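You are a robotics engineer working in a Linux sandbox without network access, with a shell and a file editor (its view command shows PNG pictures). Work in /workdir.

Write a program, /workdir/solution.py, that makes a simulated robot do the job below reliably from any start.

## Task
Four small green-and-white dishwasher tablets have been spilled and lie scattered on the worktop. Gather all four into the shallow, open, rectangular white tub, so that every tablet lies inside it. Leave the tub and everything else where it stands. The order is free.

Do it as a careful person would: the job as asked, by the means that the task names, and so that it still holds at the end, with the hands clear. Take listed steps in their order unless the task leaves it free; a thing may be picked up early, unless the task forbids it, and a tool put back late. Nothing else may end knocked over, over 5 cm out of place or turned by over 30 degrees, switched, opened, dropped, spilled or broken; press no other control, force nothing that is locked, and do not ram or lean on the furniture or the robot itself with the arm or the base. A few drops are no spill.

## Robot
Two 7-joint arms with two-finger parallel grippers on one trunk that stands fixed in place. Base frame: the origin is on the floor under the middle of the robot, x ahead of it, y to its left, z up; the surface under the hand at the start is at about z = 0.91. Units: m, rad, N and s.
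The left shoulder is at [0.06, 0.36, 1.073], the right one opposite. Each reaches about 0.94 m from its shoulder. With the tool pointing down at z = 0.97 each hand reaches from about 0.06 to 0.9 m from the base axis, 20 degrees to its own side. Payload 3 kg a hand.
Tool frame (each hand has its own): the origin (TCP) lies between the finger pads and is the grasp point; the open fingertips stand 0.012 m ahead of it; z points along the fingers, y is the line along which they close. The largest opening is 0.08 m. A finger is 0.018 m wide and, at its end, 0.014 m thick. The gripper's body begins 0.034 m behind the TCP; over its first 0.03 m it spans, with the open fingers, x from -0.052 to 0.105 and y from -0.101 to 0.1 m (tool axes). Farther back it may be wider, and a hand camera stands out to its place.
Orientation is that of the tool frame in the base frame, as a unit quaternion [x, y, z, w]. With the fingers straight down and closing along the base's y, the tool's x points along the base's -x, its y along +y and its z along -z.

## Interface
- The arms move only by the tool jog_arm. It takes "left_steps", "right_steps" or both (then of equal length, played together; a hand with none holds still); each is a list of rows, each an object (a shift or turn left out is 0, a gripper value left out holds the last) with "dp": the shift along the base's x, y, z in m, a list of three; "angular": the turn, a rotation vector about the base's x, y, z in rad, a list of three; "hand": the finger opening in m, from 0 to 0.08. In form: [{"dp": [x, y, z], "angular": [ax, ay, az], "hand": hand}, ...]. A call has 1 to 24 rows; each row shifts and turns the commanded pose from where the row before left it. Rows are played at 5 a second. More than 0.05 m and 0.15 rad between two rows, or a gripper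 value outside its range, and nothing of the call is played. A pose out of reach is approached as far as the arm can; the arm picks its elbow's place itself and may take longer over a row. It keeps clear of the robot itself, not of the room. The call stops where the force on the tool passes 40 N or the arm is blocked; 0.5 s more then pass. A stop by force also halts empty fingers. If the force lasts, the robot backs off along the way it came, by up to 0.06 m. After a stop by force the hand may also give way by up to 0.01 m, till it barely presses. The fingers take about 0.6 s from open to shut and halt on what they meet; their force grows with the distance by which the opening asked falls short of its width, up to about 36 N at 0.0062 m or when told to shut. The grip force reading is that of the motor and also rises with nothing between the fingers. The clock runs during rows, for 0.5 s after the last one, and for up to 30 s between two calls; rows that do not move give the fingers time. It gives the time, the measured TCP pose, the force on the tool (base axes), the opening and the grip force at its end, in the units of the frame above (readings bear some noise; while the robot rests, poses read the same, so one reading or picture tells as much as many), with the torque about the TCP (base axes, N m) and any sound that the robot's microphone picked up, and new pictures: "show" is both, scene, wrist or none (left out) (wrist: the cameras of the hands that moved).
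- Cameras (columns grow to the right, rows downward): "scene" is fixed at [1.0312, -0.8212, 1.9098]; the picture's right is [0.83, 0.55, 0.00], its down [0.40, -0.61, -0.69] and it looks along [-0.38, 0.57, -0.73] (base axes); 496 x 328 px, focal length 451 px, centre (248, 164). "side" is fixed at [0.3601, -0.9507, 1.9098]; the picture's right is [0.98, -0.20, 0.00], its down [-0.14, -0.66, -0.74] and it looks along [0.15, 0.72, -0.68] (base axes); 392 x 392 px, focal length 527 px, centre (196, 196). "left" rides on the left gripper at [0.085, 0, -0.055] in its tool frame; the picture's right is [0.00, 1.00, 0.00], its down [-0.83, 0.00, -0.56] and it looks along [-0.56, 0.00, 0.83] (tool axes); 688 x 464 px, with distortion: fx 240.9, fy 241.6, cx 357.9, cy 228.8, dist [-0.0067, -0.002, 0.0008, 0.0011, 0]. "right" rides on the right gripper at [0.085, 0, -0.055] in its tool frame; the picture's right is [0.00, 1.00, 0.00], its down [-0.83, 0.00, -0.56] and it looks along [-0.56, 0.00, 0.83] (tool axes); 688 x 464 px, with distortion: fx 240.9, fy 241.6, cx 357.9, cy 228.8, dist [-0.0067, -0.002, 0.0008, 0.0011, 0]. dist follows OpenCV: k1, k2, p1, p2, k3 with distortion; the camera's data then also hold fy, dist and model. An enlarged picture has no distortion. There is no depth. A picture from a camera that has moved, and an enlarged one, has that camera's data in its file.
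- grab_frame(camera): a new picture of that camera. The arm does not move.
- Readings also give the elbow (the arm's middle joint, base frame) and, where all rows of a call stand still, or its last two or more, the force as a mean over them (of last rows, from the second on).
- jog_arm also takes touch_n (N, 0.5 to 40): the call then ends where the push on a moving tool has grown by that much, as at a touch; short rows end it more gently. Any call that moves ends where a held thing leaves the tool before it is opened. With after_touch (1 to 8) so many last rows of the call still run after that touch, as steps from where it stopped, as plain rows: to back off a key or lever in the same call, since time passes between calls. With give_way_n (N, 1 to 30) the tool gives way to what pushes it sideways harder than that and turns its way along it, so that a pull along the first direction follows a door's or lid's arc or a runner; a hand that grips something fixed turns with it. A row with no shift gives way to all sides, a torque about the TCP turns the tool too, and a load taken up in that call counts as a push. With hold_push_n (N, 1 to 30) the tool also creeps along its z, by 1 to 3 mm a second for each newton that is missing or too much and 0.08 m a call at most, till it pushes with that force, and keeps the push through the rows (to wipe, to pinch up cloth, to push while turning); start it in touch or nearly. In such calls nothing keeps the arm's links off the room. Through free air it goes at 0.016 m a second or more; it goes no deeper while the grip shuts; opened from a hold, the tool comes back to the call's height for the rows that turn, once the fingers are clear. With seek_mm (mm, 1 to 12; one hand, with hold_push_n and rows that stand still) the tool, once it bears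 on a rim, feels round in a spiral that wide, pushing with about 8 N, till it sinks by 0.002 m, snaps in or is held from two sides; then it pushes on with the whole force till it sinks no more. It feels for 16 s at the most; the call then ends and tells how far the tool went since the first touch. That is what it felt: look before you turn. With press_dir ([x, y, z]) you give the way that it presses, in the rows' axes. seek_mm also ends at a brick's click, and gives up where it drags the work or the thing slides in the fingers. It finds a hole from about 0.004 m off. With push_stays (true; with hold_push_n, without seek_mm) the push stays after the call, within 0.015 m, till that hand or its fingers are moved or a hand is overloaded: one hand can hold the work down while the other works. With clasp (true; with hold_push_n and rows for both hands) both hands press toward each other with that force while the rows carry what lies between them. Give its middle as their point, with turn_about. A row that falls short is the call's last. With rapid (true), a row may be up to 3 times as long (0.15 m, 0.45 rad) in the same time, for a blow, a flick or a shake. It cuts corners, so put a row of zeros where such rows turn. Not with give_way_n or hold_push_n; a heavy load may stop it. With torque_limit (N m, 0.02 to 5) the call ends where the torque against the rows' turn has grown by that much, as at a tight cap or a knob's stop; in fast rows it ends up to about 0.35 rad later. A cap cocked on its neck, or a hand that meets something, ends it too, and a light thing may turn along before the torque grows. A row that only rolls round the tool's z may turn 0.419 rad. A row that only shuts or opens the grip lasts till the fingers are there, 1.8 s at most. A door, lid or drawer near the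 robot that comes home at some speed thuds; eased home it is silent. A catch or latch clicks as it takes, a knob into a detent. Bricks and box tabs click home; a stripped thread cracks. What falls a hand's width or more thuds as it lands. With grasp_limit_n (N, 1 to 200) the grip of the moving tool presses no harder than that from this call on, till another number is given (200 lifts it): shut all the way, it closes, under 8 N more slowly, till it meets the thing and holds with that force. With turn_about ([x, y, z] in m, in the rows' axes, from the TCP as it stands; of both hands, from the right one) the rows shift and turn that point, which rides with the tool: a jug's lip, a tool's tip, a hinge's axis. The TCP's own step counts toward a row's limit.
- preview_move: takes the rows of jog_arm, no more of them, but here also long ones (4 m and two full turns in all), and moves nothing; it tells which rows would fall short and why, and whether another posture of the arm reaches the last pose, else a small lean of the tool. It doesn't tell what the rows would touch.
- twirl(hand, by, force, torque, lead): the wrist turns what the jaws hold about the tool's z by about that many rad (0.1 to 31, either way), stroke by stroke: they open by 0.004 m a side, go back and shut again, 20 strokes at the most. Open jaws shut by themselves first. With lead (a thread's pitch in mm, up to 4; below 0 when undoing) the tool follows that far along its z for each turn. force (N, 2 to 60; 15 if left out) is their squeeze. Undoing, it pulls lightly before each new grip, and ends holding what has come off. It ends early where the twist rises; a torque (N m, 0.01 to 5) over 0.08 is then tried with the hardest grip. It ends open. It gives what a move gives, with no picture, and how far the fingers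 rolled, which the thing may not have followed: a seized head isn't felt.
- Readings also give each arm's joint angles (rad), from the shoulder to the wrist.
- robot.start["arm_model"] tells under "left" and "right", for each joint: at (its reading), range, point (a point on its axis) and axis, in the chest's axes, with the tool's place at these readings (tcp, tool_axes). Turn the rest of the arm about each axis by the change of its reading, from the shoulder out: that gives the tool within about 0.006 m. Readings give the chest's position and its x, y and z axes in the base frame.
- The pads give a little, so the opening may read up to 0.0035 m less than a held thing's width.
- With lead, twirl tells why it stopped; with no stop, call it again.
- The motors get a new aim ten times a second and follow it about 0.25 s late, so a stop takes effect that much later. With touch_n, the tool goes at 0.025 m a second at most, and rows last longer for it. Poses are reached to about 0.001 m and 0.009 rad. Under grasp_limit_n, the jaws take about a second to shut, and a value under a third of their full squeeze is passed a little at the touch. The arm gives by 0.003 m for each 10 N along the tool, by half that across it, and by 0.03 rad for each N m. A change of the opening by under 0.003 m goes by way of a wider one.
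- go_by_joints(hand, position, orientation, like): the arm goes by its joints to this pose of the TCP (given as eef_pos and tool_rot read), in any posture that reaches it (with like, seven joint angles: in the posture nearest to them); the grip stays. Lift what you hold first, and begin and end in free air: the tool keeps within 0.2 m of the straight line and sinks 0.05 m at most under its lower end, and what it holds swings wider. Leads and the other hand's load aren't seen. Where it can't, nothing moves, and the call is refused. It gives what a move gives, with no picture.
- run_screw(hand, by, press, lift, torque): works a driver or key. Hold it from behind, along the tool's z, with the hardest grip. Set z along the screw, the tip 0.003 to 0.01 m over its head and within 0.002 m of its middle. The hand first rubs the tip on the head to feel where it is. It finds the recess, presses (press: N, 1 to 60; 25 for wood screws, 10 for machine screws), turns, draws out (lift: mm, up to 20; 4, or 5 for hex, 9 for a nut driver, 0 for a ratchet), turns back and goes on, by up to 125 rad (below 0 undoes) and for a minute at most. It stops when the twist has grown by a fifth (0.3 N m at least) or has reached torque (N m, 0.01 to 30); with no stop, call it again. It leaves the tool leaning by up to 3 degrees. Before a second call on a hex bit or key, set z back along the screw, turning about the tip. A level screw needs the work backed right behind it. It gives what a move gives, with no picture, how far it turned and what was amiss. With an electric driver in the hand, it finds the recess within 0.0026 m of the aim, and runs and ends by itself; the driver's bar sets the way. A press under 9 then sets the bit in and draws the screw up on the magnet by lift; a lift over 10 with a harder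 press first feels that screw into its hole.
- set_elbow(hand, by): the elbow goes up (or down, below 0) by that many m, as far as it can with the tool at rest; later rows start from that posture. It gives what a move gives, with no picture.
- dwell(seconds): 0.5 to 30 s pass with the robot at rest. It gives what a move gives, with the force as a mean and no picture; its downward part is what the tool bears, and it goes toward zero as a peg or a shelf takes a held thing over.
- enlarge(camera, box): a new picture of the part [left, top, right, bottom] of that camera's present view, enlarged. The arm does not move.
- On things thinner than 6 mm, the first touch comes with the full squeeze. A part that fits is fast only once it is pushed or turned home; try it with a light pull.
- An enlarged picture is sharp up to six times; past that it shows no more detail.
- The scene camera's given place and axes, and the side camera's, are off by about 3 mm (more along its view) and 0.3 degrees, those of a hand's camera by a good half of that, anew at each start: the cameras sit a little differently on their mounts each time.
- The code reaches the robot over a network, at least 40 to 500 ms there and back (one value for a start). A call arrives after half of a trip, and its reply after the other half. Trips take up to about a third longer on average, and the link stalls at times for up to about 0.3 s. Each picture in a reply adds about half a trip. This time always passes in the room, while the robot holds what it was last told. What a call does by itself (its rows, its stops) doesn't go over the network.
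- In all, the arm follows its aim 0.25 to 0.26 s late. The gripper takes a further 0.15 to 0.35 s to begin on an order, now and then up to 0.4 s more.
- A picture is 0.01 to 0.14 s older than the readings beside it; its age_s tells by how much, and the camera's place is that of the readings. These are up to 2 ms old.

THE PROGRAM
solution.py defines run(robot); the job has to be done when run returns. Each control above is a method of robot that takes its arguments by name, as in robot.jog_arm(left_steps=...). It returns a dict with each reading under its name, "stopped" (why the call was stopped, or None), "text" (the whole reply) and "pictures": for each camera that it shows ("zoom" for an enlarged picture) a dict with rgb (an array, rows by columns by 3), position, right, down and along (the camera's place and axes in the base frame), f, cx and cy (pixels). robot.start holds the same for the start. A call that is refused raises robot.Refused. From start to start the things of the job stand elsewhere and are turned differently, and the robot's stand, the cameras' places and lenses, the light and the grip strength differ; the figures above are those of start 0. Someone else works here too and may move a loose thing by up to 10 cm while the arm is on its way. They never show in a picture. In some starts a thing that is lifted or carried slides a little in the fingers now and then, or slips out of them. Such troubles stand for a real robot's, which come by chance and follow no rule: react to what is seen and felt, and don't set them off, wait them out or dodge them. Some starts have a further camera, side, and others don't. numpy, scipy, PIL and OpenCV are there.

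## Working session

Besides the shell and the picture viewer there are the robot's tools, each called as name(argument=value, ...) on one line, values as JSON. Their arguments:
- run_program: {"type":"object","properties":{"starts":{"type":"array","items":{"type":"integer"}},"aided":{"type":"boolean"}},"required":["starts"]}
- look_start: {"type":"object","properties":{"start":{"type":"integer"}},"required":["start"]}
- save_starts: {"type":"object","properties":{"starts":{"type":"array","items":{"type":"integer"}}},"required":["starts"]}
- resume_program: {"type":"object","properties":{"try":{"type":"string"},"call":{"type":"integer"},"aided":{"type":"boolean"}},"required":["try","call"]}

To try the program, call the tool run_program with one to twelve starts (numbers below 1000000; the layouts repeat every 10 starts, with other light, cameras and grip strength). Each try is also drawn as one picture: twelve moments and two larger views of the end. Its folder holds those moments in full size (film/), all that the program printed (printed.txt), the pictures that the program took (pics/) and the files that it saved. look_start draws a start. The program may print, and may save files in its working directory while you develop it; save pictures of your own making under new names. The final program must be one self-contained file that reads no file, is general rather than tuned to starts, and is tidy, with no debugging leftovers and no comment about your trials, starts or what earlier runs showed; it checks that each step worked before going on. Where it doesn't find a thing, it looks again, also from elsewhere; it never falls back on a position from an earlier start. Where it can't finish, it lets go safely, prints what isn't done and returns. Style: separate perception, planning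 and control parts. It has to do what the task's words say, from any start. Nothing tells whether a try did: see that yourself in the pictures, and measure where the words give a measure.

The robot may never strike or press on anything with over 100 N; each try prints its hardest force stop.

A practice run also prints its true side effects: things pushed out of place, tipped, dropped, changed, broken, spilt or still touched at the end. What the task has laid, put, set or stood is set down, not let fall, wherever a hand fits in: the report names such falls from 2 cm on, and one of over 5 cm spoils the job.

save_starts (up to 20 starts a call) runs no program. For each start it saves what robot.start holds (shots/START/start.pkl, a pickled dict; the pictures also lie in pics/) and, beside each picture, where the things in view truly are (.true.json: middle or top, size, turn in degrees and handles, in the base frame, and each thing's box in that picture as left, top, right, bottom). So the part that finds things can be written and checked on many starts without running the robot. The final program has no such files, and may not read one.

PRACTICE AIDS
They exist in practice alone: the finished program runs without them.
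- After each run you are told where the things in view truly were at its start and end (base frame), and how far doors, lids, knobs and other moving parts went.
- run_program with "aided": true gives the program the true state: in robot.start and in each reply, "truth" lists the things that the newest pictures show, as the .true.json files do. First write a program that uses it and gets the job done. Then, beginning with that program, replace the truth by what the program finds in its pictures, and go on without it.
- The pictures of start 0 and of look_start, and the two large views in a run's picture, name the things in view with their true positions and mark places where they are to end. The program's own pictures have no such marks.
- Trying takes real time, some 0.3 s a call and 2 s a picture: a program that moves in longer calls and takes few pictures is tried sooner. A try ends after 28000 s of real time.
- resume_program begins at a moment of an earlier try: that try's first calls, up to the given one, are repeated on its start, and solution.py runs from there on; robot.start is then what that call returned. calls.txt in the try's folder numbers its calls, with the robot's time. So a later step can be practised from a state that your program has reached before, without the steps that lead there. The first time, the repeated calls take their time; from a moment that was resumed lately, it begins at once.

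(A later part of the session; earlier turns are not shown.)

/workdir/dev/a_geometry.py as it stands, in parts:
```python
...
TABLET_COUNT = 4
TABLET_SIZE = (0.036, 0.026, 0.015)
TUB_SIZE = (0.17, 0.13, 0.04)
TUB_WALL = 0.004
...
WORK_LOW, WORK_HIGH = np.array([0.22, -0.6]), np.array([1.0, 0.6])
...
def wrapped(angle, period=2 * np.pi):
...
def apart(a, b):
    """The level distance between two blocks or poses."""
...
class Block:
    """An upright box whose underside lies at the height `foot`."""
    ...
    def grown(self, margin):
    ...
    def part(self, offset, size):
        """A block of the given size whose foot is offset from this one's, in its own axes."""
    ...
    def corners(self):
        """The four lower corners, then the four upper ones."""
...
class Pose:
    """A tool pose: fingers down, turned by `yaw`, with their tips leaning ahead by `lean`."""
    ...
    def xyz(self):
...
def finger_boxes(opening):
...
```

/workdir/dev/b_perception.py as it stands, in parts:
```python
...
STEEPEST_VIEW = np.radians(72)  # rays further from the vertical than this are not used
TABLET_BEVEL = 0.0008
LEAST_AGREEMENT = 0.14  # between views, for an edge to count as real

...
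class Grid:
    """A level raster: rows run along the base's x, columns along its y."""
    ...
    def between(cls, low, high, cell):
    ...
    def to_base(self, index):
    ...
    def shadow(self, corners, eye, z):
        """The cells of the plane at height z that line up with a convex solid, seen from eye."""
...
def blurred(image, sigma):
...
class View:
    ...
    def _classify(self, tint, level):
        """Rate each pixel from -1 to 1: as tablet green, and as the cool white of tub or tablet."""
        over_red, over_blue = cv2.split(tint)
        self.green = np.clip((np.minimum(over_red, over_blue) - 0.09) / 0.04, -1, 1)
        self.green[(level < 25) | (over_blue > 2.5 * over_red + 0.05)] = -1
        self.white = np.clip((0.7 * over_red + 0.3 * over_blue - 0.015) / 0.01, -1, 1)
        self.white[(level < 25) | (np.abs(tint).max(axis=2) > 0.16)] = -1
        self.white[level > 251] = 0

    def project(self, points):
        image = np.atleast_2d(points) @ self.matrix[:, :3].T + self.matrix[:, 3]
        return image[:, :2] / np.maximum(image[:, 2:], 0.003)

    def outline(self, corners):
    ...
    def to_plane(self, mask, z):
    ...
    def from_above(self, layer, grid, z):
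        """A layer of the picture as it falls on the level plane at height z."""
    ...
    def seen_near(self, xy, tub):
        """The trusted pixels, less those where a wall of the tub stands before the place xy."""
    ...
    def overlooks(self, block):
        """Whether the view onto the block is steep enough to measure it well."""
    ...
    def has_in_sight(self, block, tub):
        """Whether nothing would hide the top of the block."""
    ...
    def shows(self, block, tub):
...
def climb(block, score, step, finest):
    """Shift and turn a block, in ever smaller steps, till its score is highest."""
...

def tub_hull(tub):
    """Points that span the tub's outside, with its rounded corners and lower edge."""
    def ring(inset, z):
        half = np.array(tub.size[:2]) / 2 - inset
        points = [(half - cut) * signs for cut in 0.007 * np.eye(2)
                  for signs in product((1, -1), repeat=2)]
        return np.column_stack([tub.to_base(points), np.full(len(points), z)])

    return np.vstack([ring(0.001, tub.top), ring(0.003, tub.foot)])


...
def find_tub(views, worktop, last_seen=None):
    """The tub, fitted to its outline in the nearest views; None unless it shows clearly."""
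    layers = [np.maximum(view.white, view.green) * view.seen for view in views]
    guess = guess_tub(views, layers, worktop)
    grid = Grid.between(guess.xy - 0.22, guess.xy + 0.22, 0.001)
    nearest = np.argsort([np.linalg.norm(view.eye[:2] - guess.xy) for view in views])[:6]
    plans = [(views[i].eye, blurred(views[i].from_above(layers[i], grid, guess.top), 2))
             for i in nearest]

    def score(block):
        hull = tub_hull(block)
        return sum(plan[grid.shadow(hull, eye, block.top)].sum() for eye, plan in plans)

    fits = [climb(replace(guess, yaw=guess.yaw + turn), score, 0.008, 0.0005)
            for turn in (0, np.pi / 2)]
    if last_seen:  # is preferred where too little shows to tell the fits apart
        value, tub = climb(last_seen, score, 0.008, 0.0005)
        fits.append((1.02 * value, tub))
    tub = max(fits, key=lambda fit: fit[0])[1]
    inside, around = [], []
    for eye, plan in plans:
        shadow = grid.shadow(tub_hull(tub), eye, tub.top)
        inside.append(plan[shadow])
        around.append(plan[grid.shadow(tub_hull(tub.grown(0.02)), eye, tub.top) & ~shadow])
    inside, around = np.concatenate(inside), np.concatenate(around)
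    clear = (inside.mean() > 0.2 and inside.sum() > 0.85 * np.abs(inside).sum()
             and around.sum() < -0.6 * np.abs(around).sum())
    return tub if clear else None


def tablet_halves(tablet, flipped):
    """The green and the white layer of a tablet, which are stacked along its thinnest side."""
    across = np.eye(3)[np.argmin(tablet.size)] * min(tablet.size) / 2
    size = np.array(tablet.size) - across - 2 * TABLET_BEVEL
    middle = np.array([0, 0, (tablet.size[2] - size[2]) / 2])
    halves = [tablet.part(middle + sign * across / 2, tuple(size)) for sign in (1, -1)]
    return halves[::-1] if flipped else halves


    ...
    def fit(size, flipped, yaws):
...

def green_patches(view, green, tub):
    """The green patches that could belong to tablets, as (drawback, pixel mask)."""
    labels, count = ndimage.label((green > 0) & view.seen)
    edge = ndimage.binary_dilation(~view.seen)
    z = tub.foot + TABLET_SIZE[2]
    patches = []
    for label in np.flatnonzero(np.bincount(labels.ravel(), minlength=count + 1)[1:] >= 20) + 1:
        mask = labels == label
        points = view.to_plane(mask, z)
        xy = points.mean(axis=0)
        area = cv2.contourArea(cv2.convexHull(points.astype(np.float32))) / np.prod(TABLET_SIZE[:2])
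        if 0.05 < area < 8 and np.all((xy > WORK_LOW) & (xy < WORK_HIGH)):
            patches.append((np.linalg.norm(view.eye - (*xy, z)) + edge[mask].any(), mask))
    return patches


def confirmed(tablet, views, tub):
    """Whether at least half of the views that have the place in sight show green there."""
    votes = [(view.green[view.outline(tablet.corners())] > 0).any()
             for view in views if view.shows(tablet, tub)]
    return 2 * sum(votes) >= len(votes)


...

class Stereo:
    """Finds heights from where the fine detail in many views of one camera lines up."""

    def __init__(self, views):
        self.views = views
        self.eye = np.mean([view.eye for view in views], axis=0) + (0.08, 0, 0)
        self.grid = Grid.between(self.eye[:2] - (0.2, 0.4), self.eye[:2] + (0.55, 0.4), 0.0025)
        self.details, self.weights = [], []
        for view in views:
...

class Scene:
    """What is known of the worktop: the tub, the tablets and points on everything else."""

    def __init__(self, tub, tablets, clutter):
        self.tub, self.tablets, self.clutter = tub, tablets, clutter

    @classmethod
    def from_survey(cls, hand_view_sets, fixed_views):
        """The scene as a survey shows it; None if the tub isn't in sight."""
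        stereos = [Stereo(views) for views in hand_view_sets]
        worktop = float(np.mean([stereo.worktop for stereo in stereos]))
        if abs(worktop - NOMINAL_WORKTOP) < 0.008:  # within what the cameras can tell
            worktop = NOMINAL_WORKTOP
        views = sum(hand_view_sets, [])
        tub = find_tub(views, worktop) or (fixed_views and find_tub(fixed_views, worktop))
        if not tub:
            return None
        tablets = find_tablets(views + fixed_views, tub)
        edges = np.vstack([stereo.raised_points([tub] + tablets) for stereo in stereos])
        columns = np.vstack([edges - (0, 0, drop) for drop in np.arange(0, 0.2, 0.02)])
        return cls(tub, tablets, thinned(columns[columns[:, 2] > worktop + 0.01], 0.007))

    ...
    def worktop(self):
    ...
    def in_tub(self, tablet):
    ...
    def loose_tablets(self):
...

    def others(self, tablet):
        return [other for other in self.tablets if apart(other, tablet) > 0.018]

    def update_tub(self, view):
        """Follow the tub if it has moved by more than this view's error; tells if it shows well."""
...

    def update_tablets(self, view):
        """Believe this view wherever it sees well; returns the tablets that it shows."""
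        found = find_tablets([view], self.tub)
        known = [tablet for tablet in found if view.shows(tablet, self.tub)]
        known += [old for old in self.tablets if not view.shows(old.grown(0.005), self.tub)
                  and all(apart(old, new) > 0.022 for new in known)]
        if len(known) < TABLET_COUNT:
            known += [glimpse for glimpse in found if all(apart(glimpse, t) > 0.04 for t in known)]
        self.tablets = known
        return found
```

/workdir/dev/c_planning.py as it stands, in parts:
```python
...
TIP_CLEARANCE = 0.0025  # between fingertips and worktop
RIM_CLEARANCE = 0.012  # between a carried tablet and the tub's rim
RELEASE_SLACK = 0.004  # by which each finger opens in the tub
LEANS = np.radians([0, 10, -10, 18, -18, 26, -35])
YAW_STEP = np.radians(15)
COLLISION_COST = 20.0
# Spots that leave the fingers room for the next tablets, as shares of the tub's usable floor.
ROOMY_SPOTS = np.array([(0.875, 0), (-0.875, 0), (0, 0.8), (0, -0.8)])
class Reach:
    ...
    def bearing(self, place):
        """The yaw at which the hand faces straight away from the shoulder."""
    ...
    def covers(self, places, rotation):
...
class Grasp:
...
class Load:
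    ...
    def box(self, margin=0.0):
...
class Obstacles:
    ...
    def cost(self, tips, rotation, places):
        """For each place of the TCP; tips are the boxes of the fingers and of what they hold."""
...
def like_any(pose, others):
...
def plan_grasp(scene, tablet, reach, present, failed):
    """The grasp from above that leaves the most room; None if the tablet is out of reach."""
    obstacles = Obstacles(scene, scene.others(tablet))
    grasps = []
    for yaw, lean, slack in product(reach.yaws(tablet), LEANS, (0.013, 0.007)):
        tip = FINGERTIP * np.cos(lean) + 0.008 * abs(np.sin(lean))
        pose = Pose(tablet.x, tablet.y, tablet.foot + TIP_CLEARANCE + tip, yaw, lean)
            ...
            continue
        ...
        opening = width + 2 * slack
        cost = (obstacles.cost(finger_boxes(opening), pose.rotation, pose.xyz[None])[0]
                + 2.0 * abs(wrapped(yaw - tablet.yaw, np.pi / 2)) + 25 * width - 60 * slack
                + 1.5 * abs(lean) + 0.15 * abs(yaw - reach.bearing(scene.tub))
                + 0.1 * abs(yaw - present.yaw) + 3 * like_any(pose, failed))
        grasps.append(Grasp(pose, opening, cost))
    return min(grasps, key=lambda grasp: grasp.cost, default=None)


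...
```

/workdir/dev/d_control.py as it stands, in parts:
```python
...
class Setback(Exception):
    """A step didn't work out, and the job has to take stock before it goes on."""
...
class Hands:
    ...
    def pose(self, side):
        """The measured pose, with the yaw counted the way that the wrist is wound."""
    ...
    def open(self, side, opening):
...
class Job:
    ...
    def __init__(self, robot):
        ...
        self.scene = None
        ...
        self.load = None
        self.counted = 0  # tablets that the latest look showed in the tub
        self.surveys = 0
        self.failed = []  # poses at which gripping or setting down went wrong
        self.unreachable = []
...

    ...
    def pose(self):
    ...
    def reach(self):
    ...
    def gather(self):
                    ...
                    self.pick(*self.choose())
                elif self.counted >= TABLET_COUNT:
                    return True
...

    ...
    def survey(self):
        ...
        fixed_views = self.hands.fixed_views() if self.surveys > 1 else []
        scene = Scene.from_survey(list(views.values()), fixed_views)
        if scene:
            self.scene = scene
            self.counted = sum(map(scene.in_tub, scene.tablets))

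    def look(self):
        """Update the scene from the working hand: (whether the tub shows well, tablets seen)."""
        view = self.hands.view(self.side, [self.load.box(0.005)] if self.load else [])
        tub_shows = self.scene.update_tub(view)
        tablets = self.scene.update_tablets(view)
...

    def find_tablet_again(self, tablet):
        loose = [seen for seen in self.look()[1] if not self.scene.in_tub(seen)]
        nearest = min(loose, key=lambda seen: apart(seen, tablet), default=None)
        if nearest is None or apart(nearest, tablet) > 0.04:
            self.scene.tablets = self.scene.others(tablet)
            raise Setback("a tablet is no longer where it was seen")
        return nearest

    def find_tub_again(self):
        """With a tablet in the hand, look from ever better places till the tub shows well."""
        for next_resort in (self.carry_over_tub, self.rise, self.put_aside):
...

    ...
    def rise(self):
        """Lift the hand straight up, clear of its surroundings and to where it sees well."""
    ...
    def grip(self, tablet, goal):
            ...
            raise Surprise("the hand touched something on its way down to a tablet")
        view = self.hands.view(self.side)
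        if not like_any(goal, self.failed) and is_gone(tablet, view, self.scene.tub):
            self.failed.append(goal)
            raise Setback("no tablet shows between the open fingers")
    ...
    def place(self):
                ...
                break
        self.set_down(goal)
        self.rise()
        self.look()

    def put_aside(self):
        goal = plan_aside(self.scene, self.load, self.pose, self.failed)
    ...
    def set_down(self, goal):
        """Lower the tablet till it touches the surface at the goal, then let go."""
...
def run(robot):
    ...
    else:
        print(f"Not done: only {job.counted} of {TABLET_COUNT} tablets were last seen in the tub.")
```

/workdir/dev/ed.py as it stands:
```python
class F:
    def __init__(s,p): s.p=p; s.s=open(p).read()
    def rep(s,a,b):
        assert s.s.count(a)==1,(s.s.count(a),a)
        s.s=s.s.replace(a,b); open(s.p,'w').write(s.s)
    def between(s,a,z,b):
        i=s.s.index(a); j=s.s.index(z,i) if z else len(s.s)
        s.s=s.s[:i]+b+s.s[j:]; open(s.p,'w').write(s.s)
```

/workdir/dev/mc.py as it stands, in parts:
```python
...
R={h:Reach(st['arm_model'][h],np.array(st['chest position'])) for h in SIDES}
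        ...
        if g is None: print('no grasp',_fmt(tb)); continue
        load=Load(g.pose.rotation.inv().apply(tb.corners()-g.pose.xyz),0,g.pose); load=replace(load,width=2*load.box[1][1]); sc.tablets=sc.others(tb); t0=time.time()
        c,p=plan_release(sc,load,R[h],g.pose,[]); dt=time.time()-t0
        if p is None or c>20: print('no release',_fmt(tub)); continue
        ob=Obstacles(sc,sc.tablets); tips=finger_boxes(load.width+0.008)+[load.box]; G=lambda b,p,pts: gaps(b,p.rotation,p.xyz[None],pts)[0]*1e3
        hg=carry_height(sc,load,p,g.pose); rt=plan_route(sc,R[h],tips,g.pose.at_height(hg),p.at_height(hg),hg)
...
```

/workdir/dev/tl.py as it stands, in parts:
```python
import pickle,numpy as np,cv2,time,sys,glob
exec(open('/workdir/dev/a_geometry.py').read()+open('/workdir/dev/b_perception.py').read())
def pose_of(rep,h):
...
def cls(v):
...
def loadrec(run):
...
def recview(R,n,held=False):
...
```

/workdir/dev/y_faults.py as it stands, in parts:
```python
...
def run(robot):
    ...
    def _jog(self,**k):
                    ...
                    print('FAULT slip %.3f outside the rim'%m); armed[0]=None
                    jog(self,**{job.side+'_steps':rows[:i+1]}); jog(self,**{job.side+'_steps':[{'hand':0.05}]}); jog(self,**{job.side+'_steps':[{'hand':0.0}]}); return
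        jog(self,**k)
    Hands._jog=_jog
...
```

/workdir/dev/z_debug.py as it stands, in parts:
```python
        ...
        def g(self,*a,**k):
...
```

View /tmp/a.png

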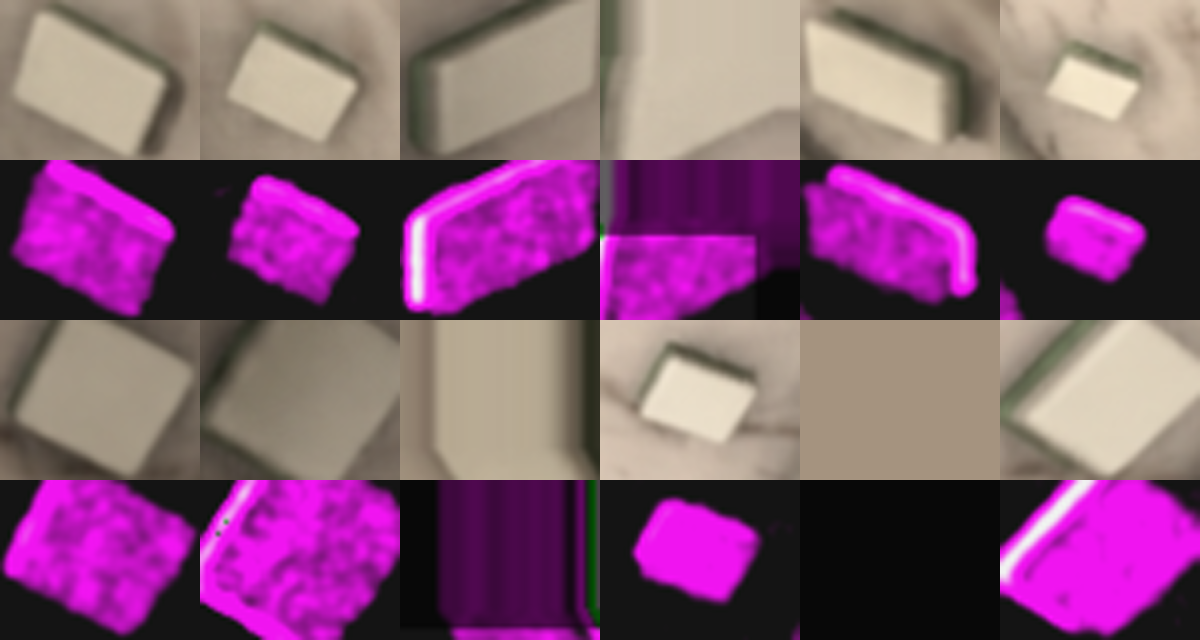

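```bash
cd /workdir && cat > /tmp/e.py <<'EOF'
exec(open('/workdir/dev/ed.py').read())
f=F('/workdir/dev/b_perception.py')
f.rep("TABLET_BEVEL = 0.0008\n",'''GREEN_LAYER, TABLET_BEVEL = 0.006, 0.0008
# A tablet that has fallen may stand on its long or on its short edge.
UPRIGHT_SIZES = [tuple(TABLET_SIZE[i] for i in order) for order in ((0, 2, 1), (1, 2, 0))]
''')
f.rep('''        self.white[level > 251] = 0
''','''        self.white[level > 251] = 0

    @property
    def green_or_white(self):
        return np.maximum(self.white, self.green) * self.seen
''')
f.rep("layers = [np.maximum(view.white, view.green) * view.seen for view in views]","layers = [view.green_or_white for view in views]")
f.rep('''def tub_hull(tub):''','''def best_of(fits):
    return max(fits, key=lambda fit: fit[0])


def consensus(ratings):
    """From -1, where all ratings speak against, to 1, where all speak for."""
    return ratings.sum() / (np.abs(ratings).sum() + 20)


def tub_hull(tub):''')
f.rep("tub = max(fits, key=lambda fit: fit[0])[1]","tub = best_of(fits)[1]")
f.rep('''    clear = (inside.mean() > 0.2 and inside.sum() > 0.85 * np.abs(inside).sum()
             and around.sum() < -0.6 * np.abs(around).sum())
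''','''    clear = inside.mean() > 0.2 and consensus(inside) > 0.85 and consensus(around) < -0.6
''')
f.between('def tablet_halves(','def green_patches(','''def tablet_layers(tablet):
    """The green and the white layer of a tablet, which are stacked along its thinnest side."""
    axis, thickness = np.eye(3)[np.argmin(tablet.size)], min(tablet.size)
    layers = []
    for sign, other_layer in ((1, thickness - GREEN_LAYER), (-1, GREEN_LAYER)):
        size = tablet.size - axis * other_layer - 2 * TABLET_BEVEL
        offset = sign * axis * other_layer / 2 + (0, 0, (tablet.size[2] - size[2]) / 2)
        layers.append(tablet.part(offset, tuple(size)))
    return layers


def fit_posture(score, xy, foot, size):
    """The score and block of the best tablet near xy that lies or stands in this way."""
    flat = size == TABLET_SIZE
    rough = best_of(climb(Block(*xy, yaw, foot, size), score, 0.008, 0.002)
                    for yaw in np.radians(np.arange(0, 180 if flat else 360, 45)))[1]
    value, tablet = climb(rough, score, 0.002, 0.0002)
    return value if flat else 0.9 * value, tablet


def fit_by_green(view, green, xy, tub):
    """The tablet that explains the green pixels around xy; None if none does."""
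    foot = tub.foot + TUB_WALL * tub.covers(xy)
    z = foot + TABLET_SIZE[2]
    grid = Grid.between(xy - 0.06, xy + 0.06, 0.0006)
    seen = view.seen_near(xy, tub)
    is_green = view.from_above(green, grid, z)
    # A hidden cell counts for nothing next to green ones, and against the tablet elsewhere.
    hidden = view.from_above(seen, grid, z) < 0.99
    nearest = ndimage.distance_transform_edt(hidden, return_distances=False, return_indices=True)
    is_green = blurred(np.where(hidden, np.minimum(is_green[tuple(nearest)], 0) / 2, is_green), 1.5)
    is_green -= 0.4 * blurred(np.maximum(is_green, 0), 8)  # edges tell touching tablets apart
    telling = seen & (view.green == -1) & ~view.outline(tub.corners())
    is_white = view.from_above(0.15 * view.white * telling, grid, z)

    def faces(tablet):
        layers = [layer.corners() for layer in tablet_layers(tablet)]
        masks = [grid.shadow(corners, view.eye, z) for corners in layers]
        far = int(np.linalg.norm(np.mean(layers, axis=1) - view.eye, axis=1).argmax())
        masks[far] &= ~masks[1 - far]
        return is_green[masks[0]], is_white[masks[1]]

    def score(tablet):
        return sum(face.sum() for face in faces(tablet))

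    fits = [fit_posture(score, xy, foot, TABLET_SIZE)]
    if consensus(faces(fits[0][1])[0]) < 0.75:
        fits += [fit_posture(score, xy, foot, size) for size in UPRIGHT_SIZES]
    tablet = best_of(fits)[1]
    return tablet if consensus(faces(tablet)[0]) > 0.5 else None


def fit_by_outline(view, colour, xy, worktop):
    """The tablet whose outline matches the green or white spot at xy; None if none does."""
    z = worktop + TABLET_SIZE[2]
    grid = Grid.between(xy - 0.06, xy + 0.06, 0.001)
    plan = blurred(view.from_above(colour, grid, z), 1)

    def outline(tablet):
        return grid.shadow(tablet.corners(), view.eye, z)

    tablet = best_of(fit_posture(lambda block: plan[outline(block)].sum(), xy, worktop, size)
                     for size in [TABLET_SIZE, *UPRIGHT_SIZES])[1]
    inside = plan[outline(tablet)]
    around = plan[outline(tablet.grown(0.01)) & ~outline(tablet.grown(0.002))]
    clear = inside.mean() > 0.35 and consensus(inside) > 0.85 and consensus(around) < -0.8
    return tablet if clear else None


''')
f.between('def confirmed(','class Stereo:','''def pale_spots(view, colour, worktop):
    """The places where a spot of a tablet's size and colours stands out from the worktop."""
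    grid = Grid.between(WORK_LOW, WORK_HIGH, 0.002)
    plan = view.from_above(colour, grid, worktop + TABLET_SIZE[2])
    middle = blurred(plan, 3)
    contrast = middle - blurred(plan, 15)
    peaks = (contrast == ndimage.maximum_filter(contrast, 15)) & (contrast > 0.7) & (middle > 0.3)
    return grid.to_base(np.argwhere(peaks))


def fills_its_place(tablet, view):
    return view.green_or_white[view.outline(tablet.corners())].mean() > 0.2


def is_new_and_real(tablet, known, views, tub):
    """Whether it is none of the known ones, and half of the views onto its place bear it out."""
    if tablet is None or any(apart(tablet, other) < 0.018 for other in known):
        return False
    votes = [fills_its_place(tablet, view) for view in views if view.shows(tablet, tub)]
    return 2 * sum(votes) >= len(votes)


def find_green_tablets(views, tub):
    """The tablets that show green in these views, each measured where it shows best."""
    unexplained = [view.green.copy() for view in views]
    patches = [(drawback, mask, view, green) for view, green in zip(views, unexplained)
               for drawback, mask in green_patches(view, green, tub)]
    tablets = []
    for _, mask, view, green in sorted(patches, key=lambda patch: patch[0]):
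        for _ in range(TABLET_COUNT):
            rest = mask & (green > 0)
            if rest.sum() < max(20, 0.2 * mask.sum()):
                break
            points = view.to_plane(rest, tub.foot + TABLET_SIZE[2])
            seed = points[np.linalg.norm(points - points.mean(axis=0), axis=1).argmin()]
            tablet = fit_by_green(view, np.where(mask | (green <= 0), green, -1), seed, tub)
            if not is_new_and_real(tablet, tablets, views, tub):
                break
            tablets.append(tablet)
            for other_view, other_green in zip(views, unexplained):
                other_green[other_view.outline(tablet.grown(0.004).corners())] = -1
    return tablets


def find_tablets(views, tub):
    """The tablets that show green, and those on the worktop that show mostly their white side."""
    tablets = find_green_tablets(views, tub)
    for view in views:
        colour = view.green_or_white
        for block in [tub, *tablets]:
            colour[view.outline(block.grown(0.003).corners())] = 0
        for xy in pale_spots(view, colour, tub.foot):
            if len(tablets) < TABLET_COUNT and view.overlooks(Block(*xy, 0, tub.foot, TABLET_SIZE)):
                tablet = fit_by_outline(view, colour, xy, tub.foot)
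                if is_new_and_real(tablet, tablets, views, tub):
                    tablets.append(tablet)
    return tablets


def is_gone(tablet, view, tub):
    """Whether the view has the middle of the tablet's place in sight, and it isn't there."""
    return view.has_in_sight(tablet.grown(-0.007), tub) and not fills_its_place(tablet, view)


''')
f.rep('''class Scene:''','''class FeltTablet(Block):
    """A tablet known by touch alone: white side up, it doesn't show against the tub."""


class Scene:''')
f.rep('''    def others(self, tablet):''','''    def count_in_tub(self):
        return len(self.tablets) - len(self.loose_tablets())

    def others(self, tablet):''')
f.between('''        known += [old for old in self.tablets if not view''','''        if len(known) <''','''        known += [old for old in self.tablets if all(apart(old, new) > 0.022 for new in known)
                  and (isinstance(old, FeltTablet) or not view.shows(old.grown(0.005), self.tub))]
''')
f.rep('''        self.tablets = known
        return found
''','''        self.tablets = known
        return found

    def note_release(self, pose):
        """Remember a tablet that was set down in the tub, even if it doesn't show there."""
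        felt = FeltTablet(pose.x, pose.y, pose.yaw, self.worktop + TUB_WALL, TABLET_SIZE)
        if self.in_tub(felt) and all(apart(felt, seen) > 0.022 for seen in self.tablets):
            self.tablets.append(felt)
''')

f=F('/workdir/dev/d_control.py')
f.rep("        self.counted = 0  # tablets that the latest look showed in the tub\n","")
f.rep("elif self.counted >= TABLET_COUNT:","elif self.scene and self.scene.count_in_tub() >= TABLET_COUNT:")
f.rep('''        scene = Scene.from_survey(list(views.values()), fixed_views)
        if scene:
            self.scene = scene
            self.counted = sum(map(scene.in_tub, scene.tablets))
''','''        self.scene = Scene.from_survey(list(views.values()), fixed_views) or self.scene
''')
f.between('''        tub_shows = self.scene.update_tub(view)''','''
    def find_tablet_again''','''        return self.scene.update_tub(view), self.scene.update_tablets(view)
''')
f.rep('''        self.set_down(goal)
        self.rise()
        self.look()
''','''        self.set_down(goal)
        self.rise()
        self.look()
        self.scene.note_release(goal)
''')
f.rep('''        print(f"Not done: only {job.counted} of {TABLET_COUNT} tablets were last seen in the tub.")''','''        print(f"Not done: {job.scene.count_in_tub()} of {TABLET_COUNT} tablets were found in the "
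              f"tub, and {len(job.scene.loose_tablets())} on the worktop.")''')
f.rep('''        view = self.hands.view(self.side)
        if not like_any(goal, self.failed) and is_gone(tablet, view, self.scene.tub):
''','''        first_try = all(apart(goal, pose) > 0.01 for pose in self.failed)
        if first_try and is_gone(tablet, self.hands.view(self.side), self.scene.tub):
''')
f=F('/workdir/dev/c_planning.py')
f.rep("RIM_CLEARANCE = 0.012","RIM_CLEARANCE = 0.011")
f.rep('''        cost = (obstacles.cost(finger_boxes(opening), pose.rotation, pose.xyz[None])[0]
                + 2.0 * abs(wrapped(yaw - tablet.yaw, np.pi / 2)) + 25 * width - 60 * slack
                + 1.5 * abs(lean) + 0.15 * abs(yaw - reach.bearing(scene.tub))
                + 0.1 * abs(yaw - present.yaw) + 3 * like_any(pose, failed))
        grasps.append(Grasp(pose, opening, cost))
''','''        places = pose.xyz + np.outer(OFF_CENTRE, (np.cos(yaw), np.sin(yaw), 0))
        costs = (obstacles.cost(finger_boxes(opening), pose.rotation, places)
                 + 150 * np.abs(OFF_CENTRE) + 2.0 * abs(wrapped(yaw - tablet.yaw, np.pi / 2))
                 + 25 * width - 60 * slack + 1.5 * abs(lean) + 3 * like_any(pose, failed)
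                 + 0.15 * abs(yaw - reach.bearing(scene.tub)) + 0.1 * abs(yaw - present.yaw))
        grasps.append(Grasp(Pose(*places[costs.argmin()], yaw, lean), opening, costs.min()))
''')
f.rep("YAW_STEP = np.radians(15)\n","YAW_STEP = np.radians(15)\nOFF_CENTRE = np.array([0, 0.004, -0.004])  # shifts of a grip along the finger pads\n")
f=F('/workdir/dev/mc.py')
f.rep(",0,g.pose); load=replace(load,width=2*load.box[1][1])",",0,g.pose.lean); load=replace(load,width=2*load.box()[1][1])"); f.rep("+[load.box];","+[load.box()];")
EOF
python3 /tmp/e.py && dev/build.sh z_debug.py && cat > dev/evtruth.py <<'EOF'
# single views against the truth in aided runs (or the layout's truth in unaided ones, false pale finds only)
exec(open('/workdir/dev/tl.py').read())
import os,re
cv2.setNumThreads(1)
fo=fit_by_outline; pale=[]
def fit_by_outline(*a):
    t=fo(*a); pale.append(t); return t
for d in sorted(sum([glob.glob('/workdir/runs/%s*'%a) for a in sys.argv[1:]],[])):
    run=os.path.basename(d); R=loadrec(run); L=open(d+'/log.txt').read(); looks=[int(n) for n in re.findall(r'< look #(\d+)',L)]
    T0=[t['centre'] for n in R if n<37 for t in R[n]['truth'] if t['name']=='dishwasher tablet']; res={}
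    for n in looks:
        r=R[n]; h=list(r['pictures'])[0]; held=r[h+'_finger_force']>4; v,_=recview(R,n,held)
        tb=[t for t in r['truth'] if t['name']=='tablet tub'][0]; tub=Block(*tb['centre'][:2],np.radians(tb['yaw']+90),0.91,TUB_SIZE)
        T=[t for t in r['truth'] if t['name']=='dishwasher tablet']; pale.clear(); F=find_tablets([v],tub)
        for t in T:
            c=t['centre']; b=Block(c[0],c[1],0,0.91,TABLET_SIZE)
            if c[2]<0.96 and min(np.hypot(c[0]-a[0],c[1]-a[1]) for a in T0)>0.005 and not tub.covers(b.xy) and v.shows(b,tub):
                f=min(F,key=lambda f:apart(f,b),default=None)
                res.setdefault(tuple(np.round(c,2).tolist()),[]).append('#%d:MISS'%n if f is None or apart(f,b)>0.03 else '%s%s%.0f/%.0f'%('p' if f in pale else '',{0.015:'F',0.026:'S',0.036:'E'}[f.size[2]],apart(f,b)*1e3,abs(np.degrees(wrapped(f.yaw-np.radians(t['yaw']),np.pi/2)))))
        for f in F:
            if f in pale and min(np.hypot(t['centre'][0]-f.x,t['centre'][1]-f.y) for t in T)>0.03: print(run,n,'FALSE',f.xy.round(3))
    for k,a in res.items(): print(run,k,' '.join(a))
EOF
export OMP_NUM_THREADS=1; python3 dev/evtruth.py 009_start42 009_start44 009_start45 > /tmp/1.txt 2>&1 & python3 dev/evtruth.py 009_start47; wait; cat /tmp/1.txt
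```

```text
009_start47 (0.59, 0.07, 0.93) E1/1 E1/3 E0/2 E3/1 E1/0
009_start47 (0.66, -0.04, 0.92) F2/1 F1/1 F2/1
009_start47 (0.66, -0.03, 0.93) #352:MISS
009_start42 63 FALSE [ 0.523 -0.073]
009_start42 87 FALSE [ 0.571 -0.371]
009_start44 (0.68, 0.11, 0.92) #52:MISS pE2/1 #80:MISS #93:MISS #98:MISS
009_start44 (0.65, -0.06, 0.92) #80:MISS #86:MISS #98:MISS
009_start45 (0.59, -0.1, 0.93) E4/6 F8/35 E1/7 S9/5 E1/7 E1/7 E1/7 E2/8 E1/7 E2/8 E1/7 E2/8 E1/8 E1/6
009_start45 (0.6, -0.18, 0.92) F2/0 F1/1
009_start45 (0.74, -0.17, 0.93) E4/29 E1/28 E1/29 E1/28
```

```bash
cd /workdir && cat > /tmp/a.py <<'EOF'
src=open('/workdir/dev/tl.py').read().replace("open('/workdir/dev/b_perception.py').read()","open('/workdir/dev/b_perception.py').read().replace('    return tablet if clear else None','    print(\"  \",tablet.xy.round(3),tablet.size,np.round([inside.mean(),consensus(inside),consensus(around),around.mean()],2)); ALL.append(tablet); return tablet if clear else None')")
exec(src); ALL=[]
cases=[('009_start42',[(63,(0.523,-0.073,0.92)),(87,(0.571,-0.371,0.92))]),('009_start44',[(52,(0.682,0.114,0.917)),(80,(0.653,-0.059,0.917)),(98,(0.682,0.114,0.917))]),
('009_start45',[(115,(0.738,-0.170,0.928))]),('009_start47',[(54,(0.590,0.071,0.928)),(352,(0.660,-0.032,0.928))])]
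T=[]
for run,cs in cases:
    R=loadrec(run)
    for n,p in cs:
        print(run,n); ALL.clear(); r=R[n]
        tb=[t for t in r['truth'] if t['name']=='tablet tub'][0]; tub=Block(*tb['centre'][:2],np.radians(tb['yaw']+90),0.91,TUB_SIZE)
        v,a=recview(R,n); b=cls(v); c=v.project(np.array(p))[0]; F=find_tablets([v],tub)
        for t in ALL+F: cv2.polylines(b,[cv2.convexHull(v.project(t.corners()).round().astype(np.int32))],True,(255,255,0) if t in F else (0,160,255))
        T.append(np.vstack([cv2.resize(cv2.getRectSubPix(im,(120,90),tuple(map(float,c))),None,fx=2,fy=2,interpolation=cv2.INTER_CUBIC) for im in (a,b)]))
    del R
cv2.imwrite('/tmp/a.png',np.vstack([np.hstack(T[:4]),np.hstack(T[4:])])[...,::-1])
EOF
python3 /tmp/a.py
```

```text
009_start42 63
   [ 0.523 -0.073] (0.036, 0.026, 0.015) [ 0.4   0.97 -0.81 -0.15]
   [ 0.563 -0.04 ] (0.026, 0.015, 0.036) [ 0.39  0.71 -0.88 -0.32]
009_start42 87
   [ 0.571 -0.371] (0.036, 0.026, 0.015) [ 0.53  0.87 -0.91 -0.51]
   [ 0.624 -0.415] (0.026, 0.015, 0.036) [ 0.18  0.46 -0.96 -0.59]
009_start44 52
   [0.681 0.113] (0.036, 0.026, 0.015) [ 0.37  0.68 -0.99 -1.  ]
009_start44 80
   [ 0.653 -0.061] (0.036, 0.026, 0.015) [ 0.67  0.85 -0.99 -0.99]
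   [0.683 0.11 ] (0.036, 0.026, 0.015) [ 0.5   0.74 -0.99 -1.  ]
009_start44 98
   [ 0.651 -0.062] (0.036, 0.026, 0.015) [ 0.67  0.83 -0.99 -0.97]
   [0.68  0.109] (0.036, 0.026, 0.015) [ 0.39  0.66 -0.99 -0.96]
009_start45 115
009_start47 54
009_start47 352
   [0.588 0.079] (0.036, 0.026, 0.015) [ 0.21  0.93 -0.96 -0.28]
   [ 0.66  -0.032] (0.026, 0.015, 0.036) [ 0.39  0.66 -0.98 -0.71]
```

View /tmp/a.png

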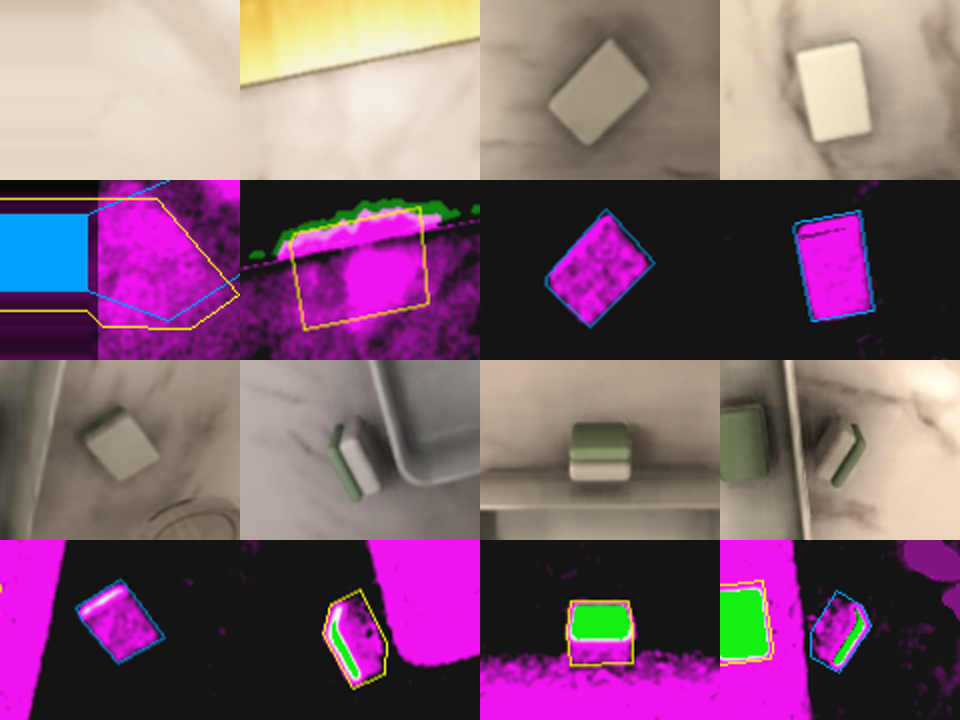

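```bash
cd /workdir && cat > /tmp/e.py <<'EOF'
exec(open('/workdir/dev/ed.py').read())
f=F('/workdir/dev/b_perception.py')
f.between('''    def outline(tablet):
        return grid.shadow''','def green_patches(','''    def outline(tablet, margin=-TABLET_BEVEL):
        return grid.shadow(tablet.grown(margin).corners(), view.eye, z)

    tablet = best_of(fit_posture(lambda block: plan[outline(block)].sum(), xy, worktop, size)
                     for size in [TABLET_SIZE, *UPRIGHT_SIZES])[1]
    inside = plan[outline(tablet, -0.003)]
    around = plan[outline(tablet, 0.005) & ~outline(tablet, 0.002)]
    in_sight = np.count_nonzero(around)
    sharp = 2 * in_sight > len(around) and around.sum() < -0.7 * in_sight
    return tablet if sharp and inside.mean() > 0.35 and consensus(inside) > 0.85 else None


''')
EOF
python3 /tmp/e.py; export OMP_NUM_THREADS=1; python3 dev/evtruth.py 009 > /tmp/1.txt 2>&1 & python3 dev/evtruth.py 008; wait; cat /tmp/1.txt
```

```text
008_start31 41 FALSE [0.304 0.076]
008_start31 104 FALSE [ 0.435 -0.272]
008_start31 (0.57, -0.07, 0.92) F1/2 F1/0
008_start33 154 FALSE [0.352 0.06 ]
008_start33 154 FALSE [0.352 0.132]
008_start33 208 FALSE [0.353 0.059]
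008_start33 (0.42, -0.0, 0.92) F3/0 F2/1 F2/1 F3/0 F2/0 F2/0
009_start44 (0.68, 0.11, 0.92) pF1/1 pF1/0 pF3/1 #93:MISS pF5/1
009_start44 (0.65, -0.06, 0.92) pF2/0 pF4/3 pF4/1
009_start45 (0.59, -0.1, 0.93) E4/6 F8/35 E1/7 S9/5 E1/7 E1/7 E1/7 E2/8 E1/7 E2/8 E1/7 E2/8 E1/8 E1/6
009_start45 (0.6, -0.18, 0.92) F2/0 F1/1
009_start45 (0.74, -0.17, 0.93) E4/29 E1/28 E1/29 E1/28
009_start47 (0.59, 0.07, 0.93) E1/1 E1/3 E0/2 E3/1 E1/0
009_start47 (0.66, -0.04, 0.92) F2/1 F1/1 F2/1
009_start47 (0.66, -0.03, 0.93) pE1/45
```

```bash
cd /workdir && python3 - <<'EOF'
s=open('/tmp/a.py').read()
i=s.index('cases=');j=s.index('T=[]')
s=s[:i]+"cases=[('008_start31',[(41,(0.304,0.076,0.92)),(104,(0.435,-0.272,0.92))]),('008_start33',[(154,(0.352,0.06,0.92)),(154,(0.352,0.132,0.92))])]\n"+s[j:]
s=s.replace("    return tablet if clear else None","    in_sight = np.count_nonzero(around)").replace("return tablet if clear else None","in_sight = np.count_nonzero(around)").replace("np.vstack([np.hstack(T[:4]),np.hstack(T[4:])])","np.hstack(T)").replace("(120,90)","(240,180)").replace("fx=2,fy=2","fx=1,fy=1")
open('/tmp/a.py','w').write(s)
EOF
python3 /tmp/a.py
```

```text
008_start31 41
   [0.304 0.076] (0.036, 0.015, 0.026) [ 0.86  0.96 -0.91 -0.82]
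   [0.304 0.074] (0.036, 0.015, 0.026) [ 0.86  0.97 -0.83 -0.73]
008_start31 104
   [ 0.435 -0.272] (0.026, 0.015, 0.036) [ 0.45  0.91 -0.92 -0.48]
   [ 0.547 -0.497] (0.036, 0.026, 0.015) [ 0.32  0.51 -0.92 -0.88]
008_start33 154
   [0.351 0.003] (0.036, 0.015, 0.026) [ 0.7   0.81 -0.83 -0.81]
   [0.352 0.06 ] (0.036, 0.015, 0.026) [ 0.86  0.96 -0.83 -0.81]
   [0.352 0.132] (0.036, 0.015, 0.026) [ 0.79  0.94 -0.82 -0.62]
008_start33 154
   [0.351 0.003] (0.036, 0.015, 0.026) [ 0.7   0.81 -0.83 -0.81]
   [0.352 0.06 ] (0.036, 0.015, 0.026) [ 0.86  0.96 -0.83 -0.81]
   [0.352 0.132] (0.036, 0.015, 0.026) [ 0.79  0.94 -0.82 -0.62]
```

View /tmp/a.png

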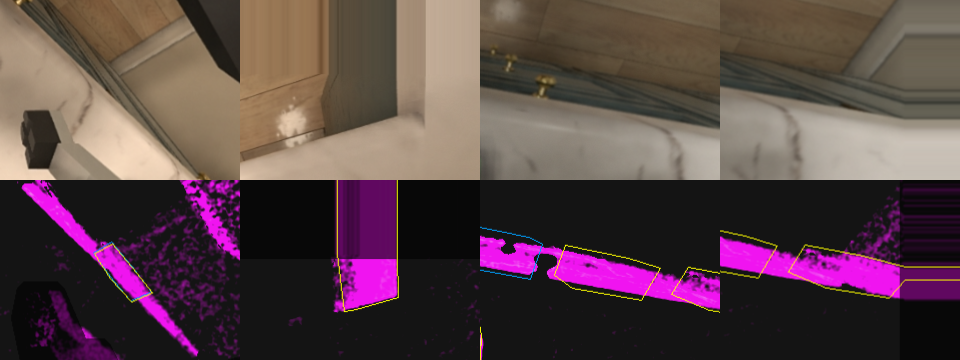

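```bash
cd /workdir && cat > /tmp/e.py <<'EOF'
exec(open('/workdir/dev/ed.py').read())
f=F('/workdir/dev/b_perception.py')
f.between('''    inside = plan[outline(tablet, -0.003)]''','def green_patches(','''    inside, around = outline(tablet, -0.003), outline(tablet, 0.005) & ~outline(tablet, 0.002)
    in_sight = np.count_nonzero(plan[around])
    brightness = view.from_above(view.brightness, grid, z)
    filled = plan[inside].mean() > 0.35 and consensus(plan[inside]) > 0.85
    sharp = 2 * in_sight > around.sum() and plan[around].sum() < -0.7 * in_sight
    light = np.quantile(brightness[inside], 0.75) > brightness[around].mean()
    return tablet if filled and sharp and light else None


''')
f.between('def find_tablets(','def is_gone(','''def find_pale_tablets(views, tub, known):
    """Further tablets on the worktop, which show mostly their white side."""
    tablets = []
    for view in views:
        colour = view.green_or_white
        for block in [tub, *known, *tablets]:
            colour[view.outline(block.grown(0.003).corners())] = 0
        for xy in pale_spots(view, colour, tub.foot):
            if view.overlooks(Block(*xy, 0, tub.foot, TABLET_SIZE)):
                tablet = fit_by_outline(view, colour, xy, tub.foot)
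                if is_new_and_real(tablet, known + tablets, views, tub):
                    tablets.append(tablet)
    return tablets


''')
f.rep('''        tablets = find_tablets(views + fixed_views, tub)
''','''        tablets = find_green_tablets(views + fixed_views, tub)
        if len(tablets) < TABLET_COUNT:
            tablets += find_pale_tablets(views, tub, tablets)
''')
f.between('''    def update_tablets(self, view):''','''    def note_release(''','''    def update_tablets(self, view, expected):
        """Believe this view wherever it sees well; returns the tablets that it shows.

        Pale tablets and mere glimpses are only taken up while fewer than expected are known.
        """
        found = find_green_tablets([view], self.tub)
        known = [tablet for tablet in found if view.shows(tablet, self.tub)]
        known += [old for old in self.tablets if all(apart(old, new) > 0.022 for new in known)
                  and (isinstance(old, FeltTablet) or not view.shows(old.grown(0.005), self.tub))]
        if len(known) < expected:
            found += find_pale_tablets([view], self.tub, found)
            known += [new for new in found if all(apart(new, old) > 0.022 for old in known)]
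        self.tablets = known
        return found

''')
f=F('/workdir/dev/d_control.py')
f.rep('''        return self.scene.update_tub(view), self.scene.update_tablets(view)
''','''        expected = TABLET_COUNT - bool(self.load)
        return self.scene.update_tub(view), self.scene.update_tablets(view, expected)
''')
f.between('''    def find_tablet_again(self, tablet):''','''    def find_tub_again(''','''    def find_tablet_again(self, tablet):
        self.scene.tablets = self.scene.others(tablet)
        loose = [seen for seen in self.look()[1] if not self.scene.in_tub(seen)]
        nearest = min(loose, key=lambda seen: apart(seen, tablet), default=None)
        if nearest is None or apart(nearest, tablet) > 0.04:
            self.failed.append(self.pose)
            raise Setback("a tablet doesn't show where it was seen")
        return nearest

''')
f.rep("# poses at which gripping or setting down went wrong","# poses at which looking, gripping or setting down went wrong")
open('/workdir/dev/tl.py','a').write('''def find_tablets(views,tub):
    g=find_green_tablets(views,tub); return g+find_pale_tablets(views,tub,g)
''')
f=F('/workdir/dev/y_faults.py')
f.rep("[{'hand':0.0}]}); return\n","[{'hand':0.0}]}); raise Setback('made-up slip')\n")
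EOF
python3 /tmp/e.py; export OMP_NUM_THREADS=1; python3 dev/evtruth.py 009 > /tmp/1.txt 2>&1 & python3 dev/evtruth.py 008_start31 008_start33; wait; cat /tmp/1.txt; grep -B3 "^! pick Setback('a tablet is no" runs/009_start45/log.txt | grep -v truth | head -8 | cut -c1-170
```

```text
008_start31 104 FALSE [ 0.435 -0.272]
008_start31 107 FALSE [ 0.566 -0.538]
008_start31 180 FALSE [ 0.562 -0.557]
008_start31 (0.57, -0.07, 0.92) F1/2 F1/0
008_start33 154 FALSE [0.352 0.132]
008_start33 (0.42, -0.0, 0.92) F3/0 F2/1 F2/1 F3/0 F2/0 F2/0
009_start44 (0.68, 0.11, 0.92) pF1/1 pF1/0 pF3/1 #93:MISS pF5/1
009_start44 (0.65, -0.06, 0.92) pF2/0 pF4/3 pF4/1
009_start45 (0.59, -0.1, 0.93) E4/6 F8/35 E1/7 S9/5 E1/7 E1/7 E1/7 E2/8 E1/7 E2/8 E1/7 E2/8 E1/8 E1/6
009_start45 (0.6, -0.18, 0.92) F2/0 F1/1
009_start45 (0.74, -0.17, 0.93) E4/29 E1/28 E1/29 E1/28
009_start47 (0.59, 0.07, 0.93) E1/1 E1/3 E0/2 E3/1 E1/0
009_start47 (0.66, -0.04, 0.92) F2/1 F1/1 F2/1
009_start47 (0.66, -0.03, 0.93) pE1/45
    #97 169.8 right [0.5945, -0.0917, 0.9997] open 0.0495 ff 0 f [0.1, 1.0, -0.5] elb 1.36 q7 -1.25  
< look #98 [True [B(0.676 -0.118 -80) B(0.667 -0.027 -83)]] | tub B(0.671 -0.075 -82) 3
! pick Setback('a tablet is no longer where it was seen')
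--
    #159 262.3 right [0.7392, -0.1754, 0.9995] open 0.0519 ff 0 f [-0.2, -0.8, -0.1] elb 1.28 q7 1.74  
< look #160 [True [B(0.678 -0.123 -82)]] | tub B(0.673 -0.079 -82) 3
! pick Setback('a tablet is no longer where it was seen')
--
```

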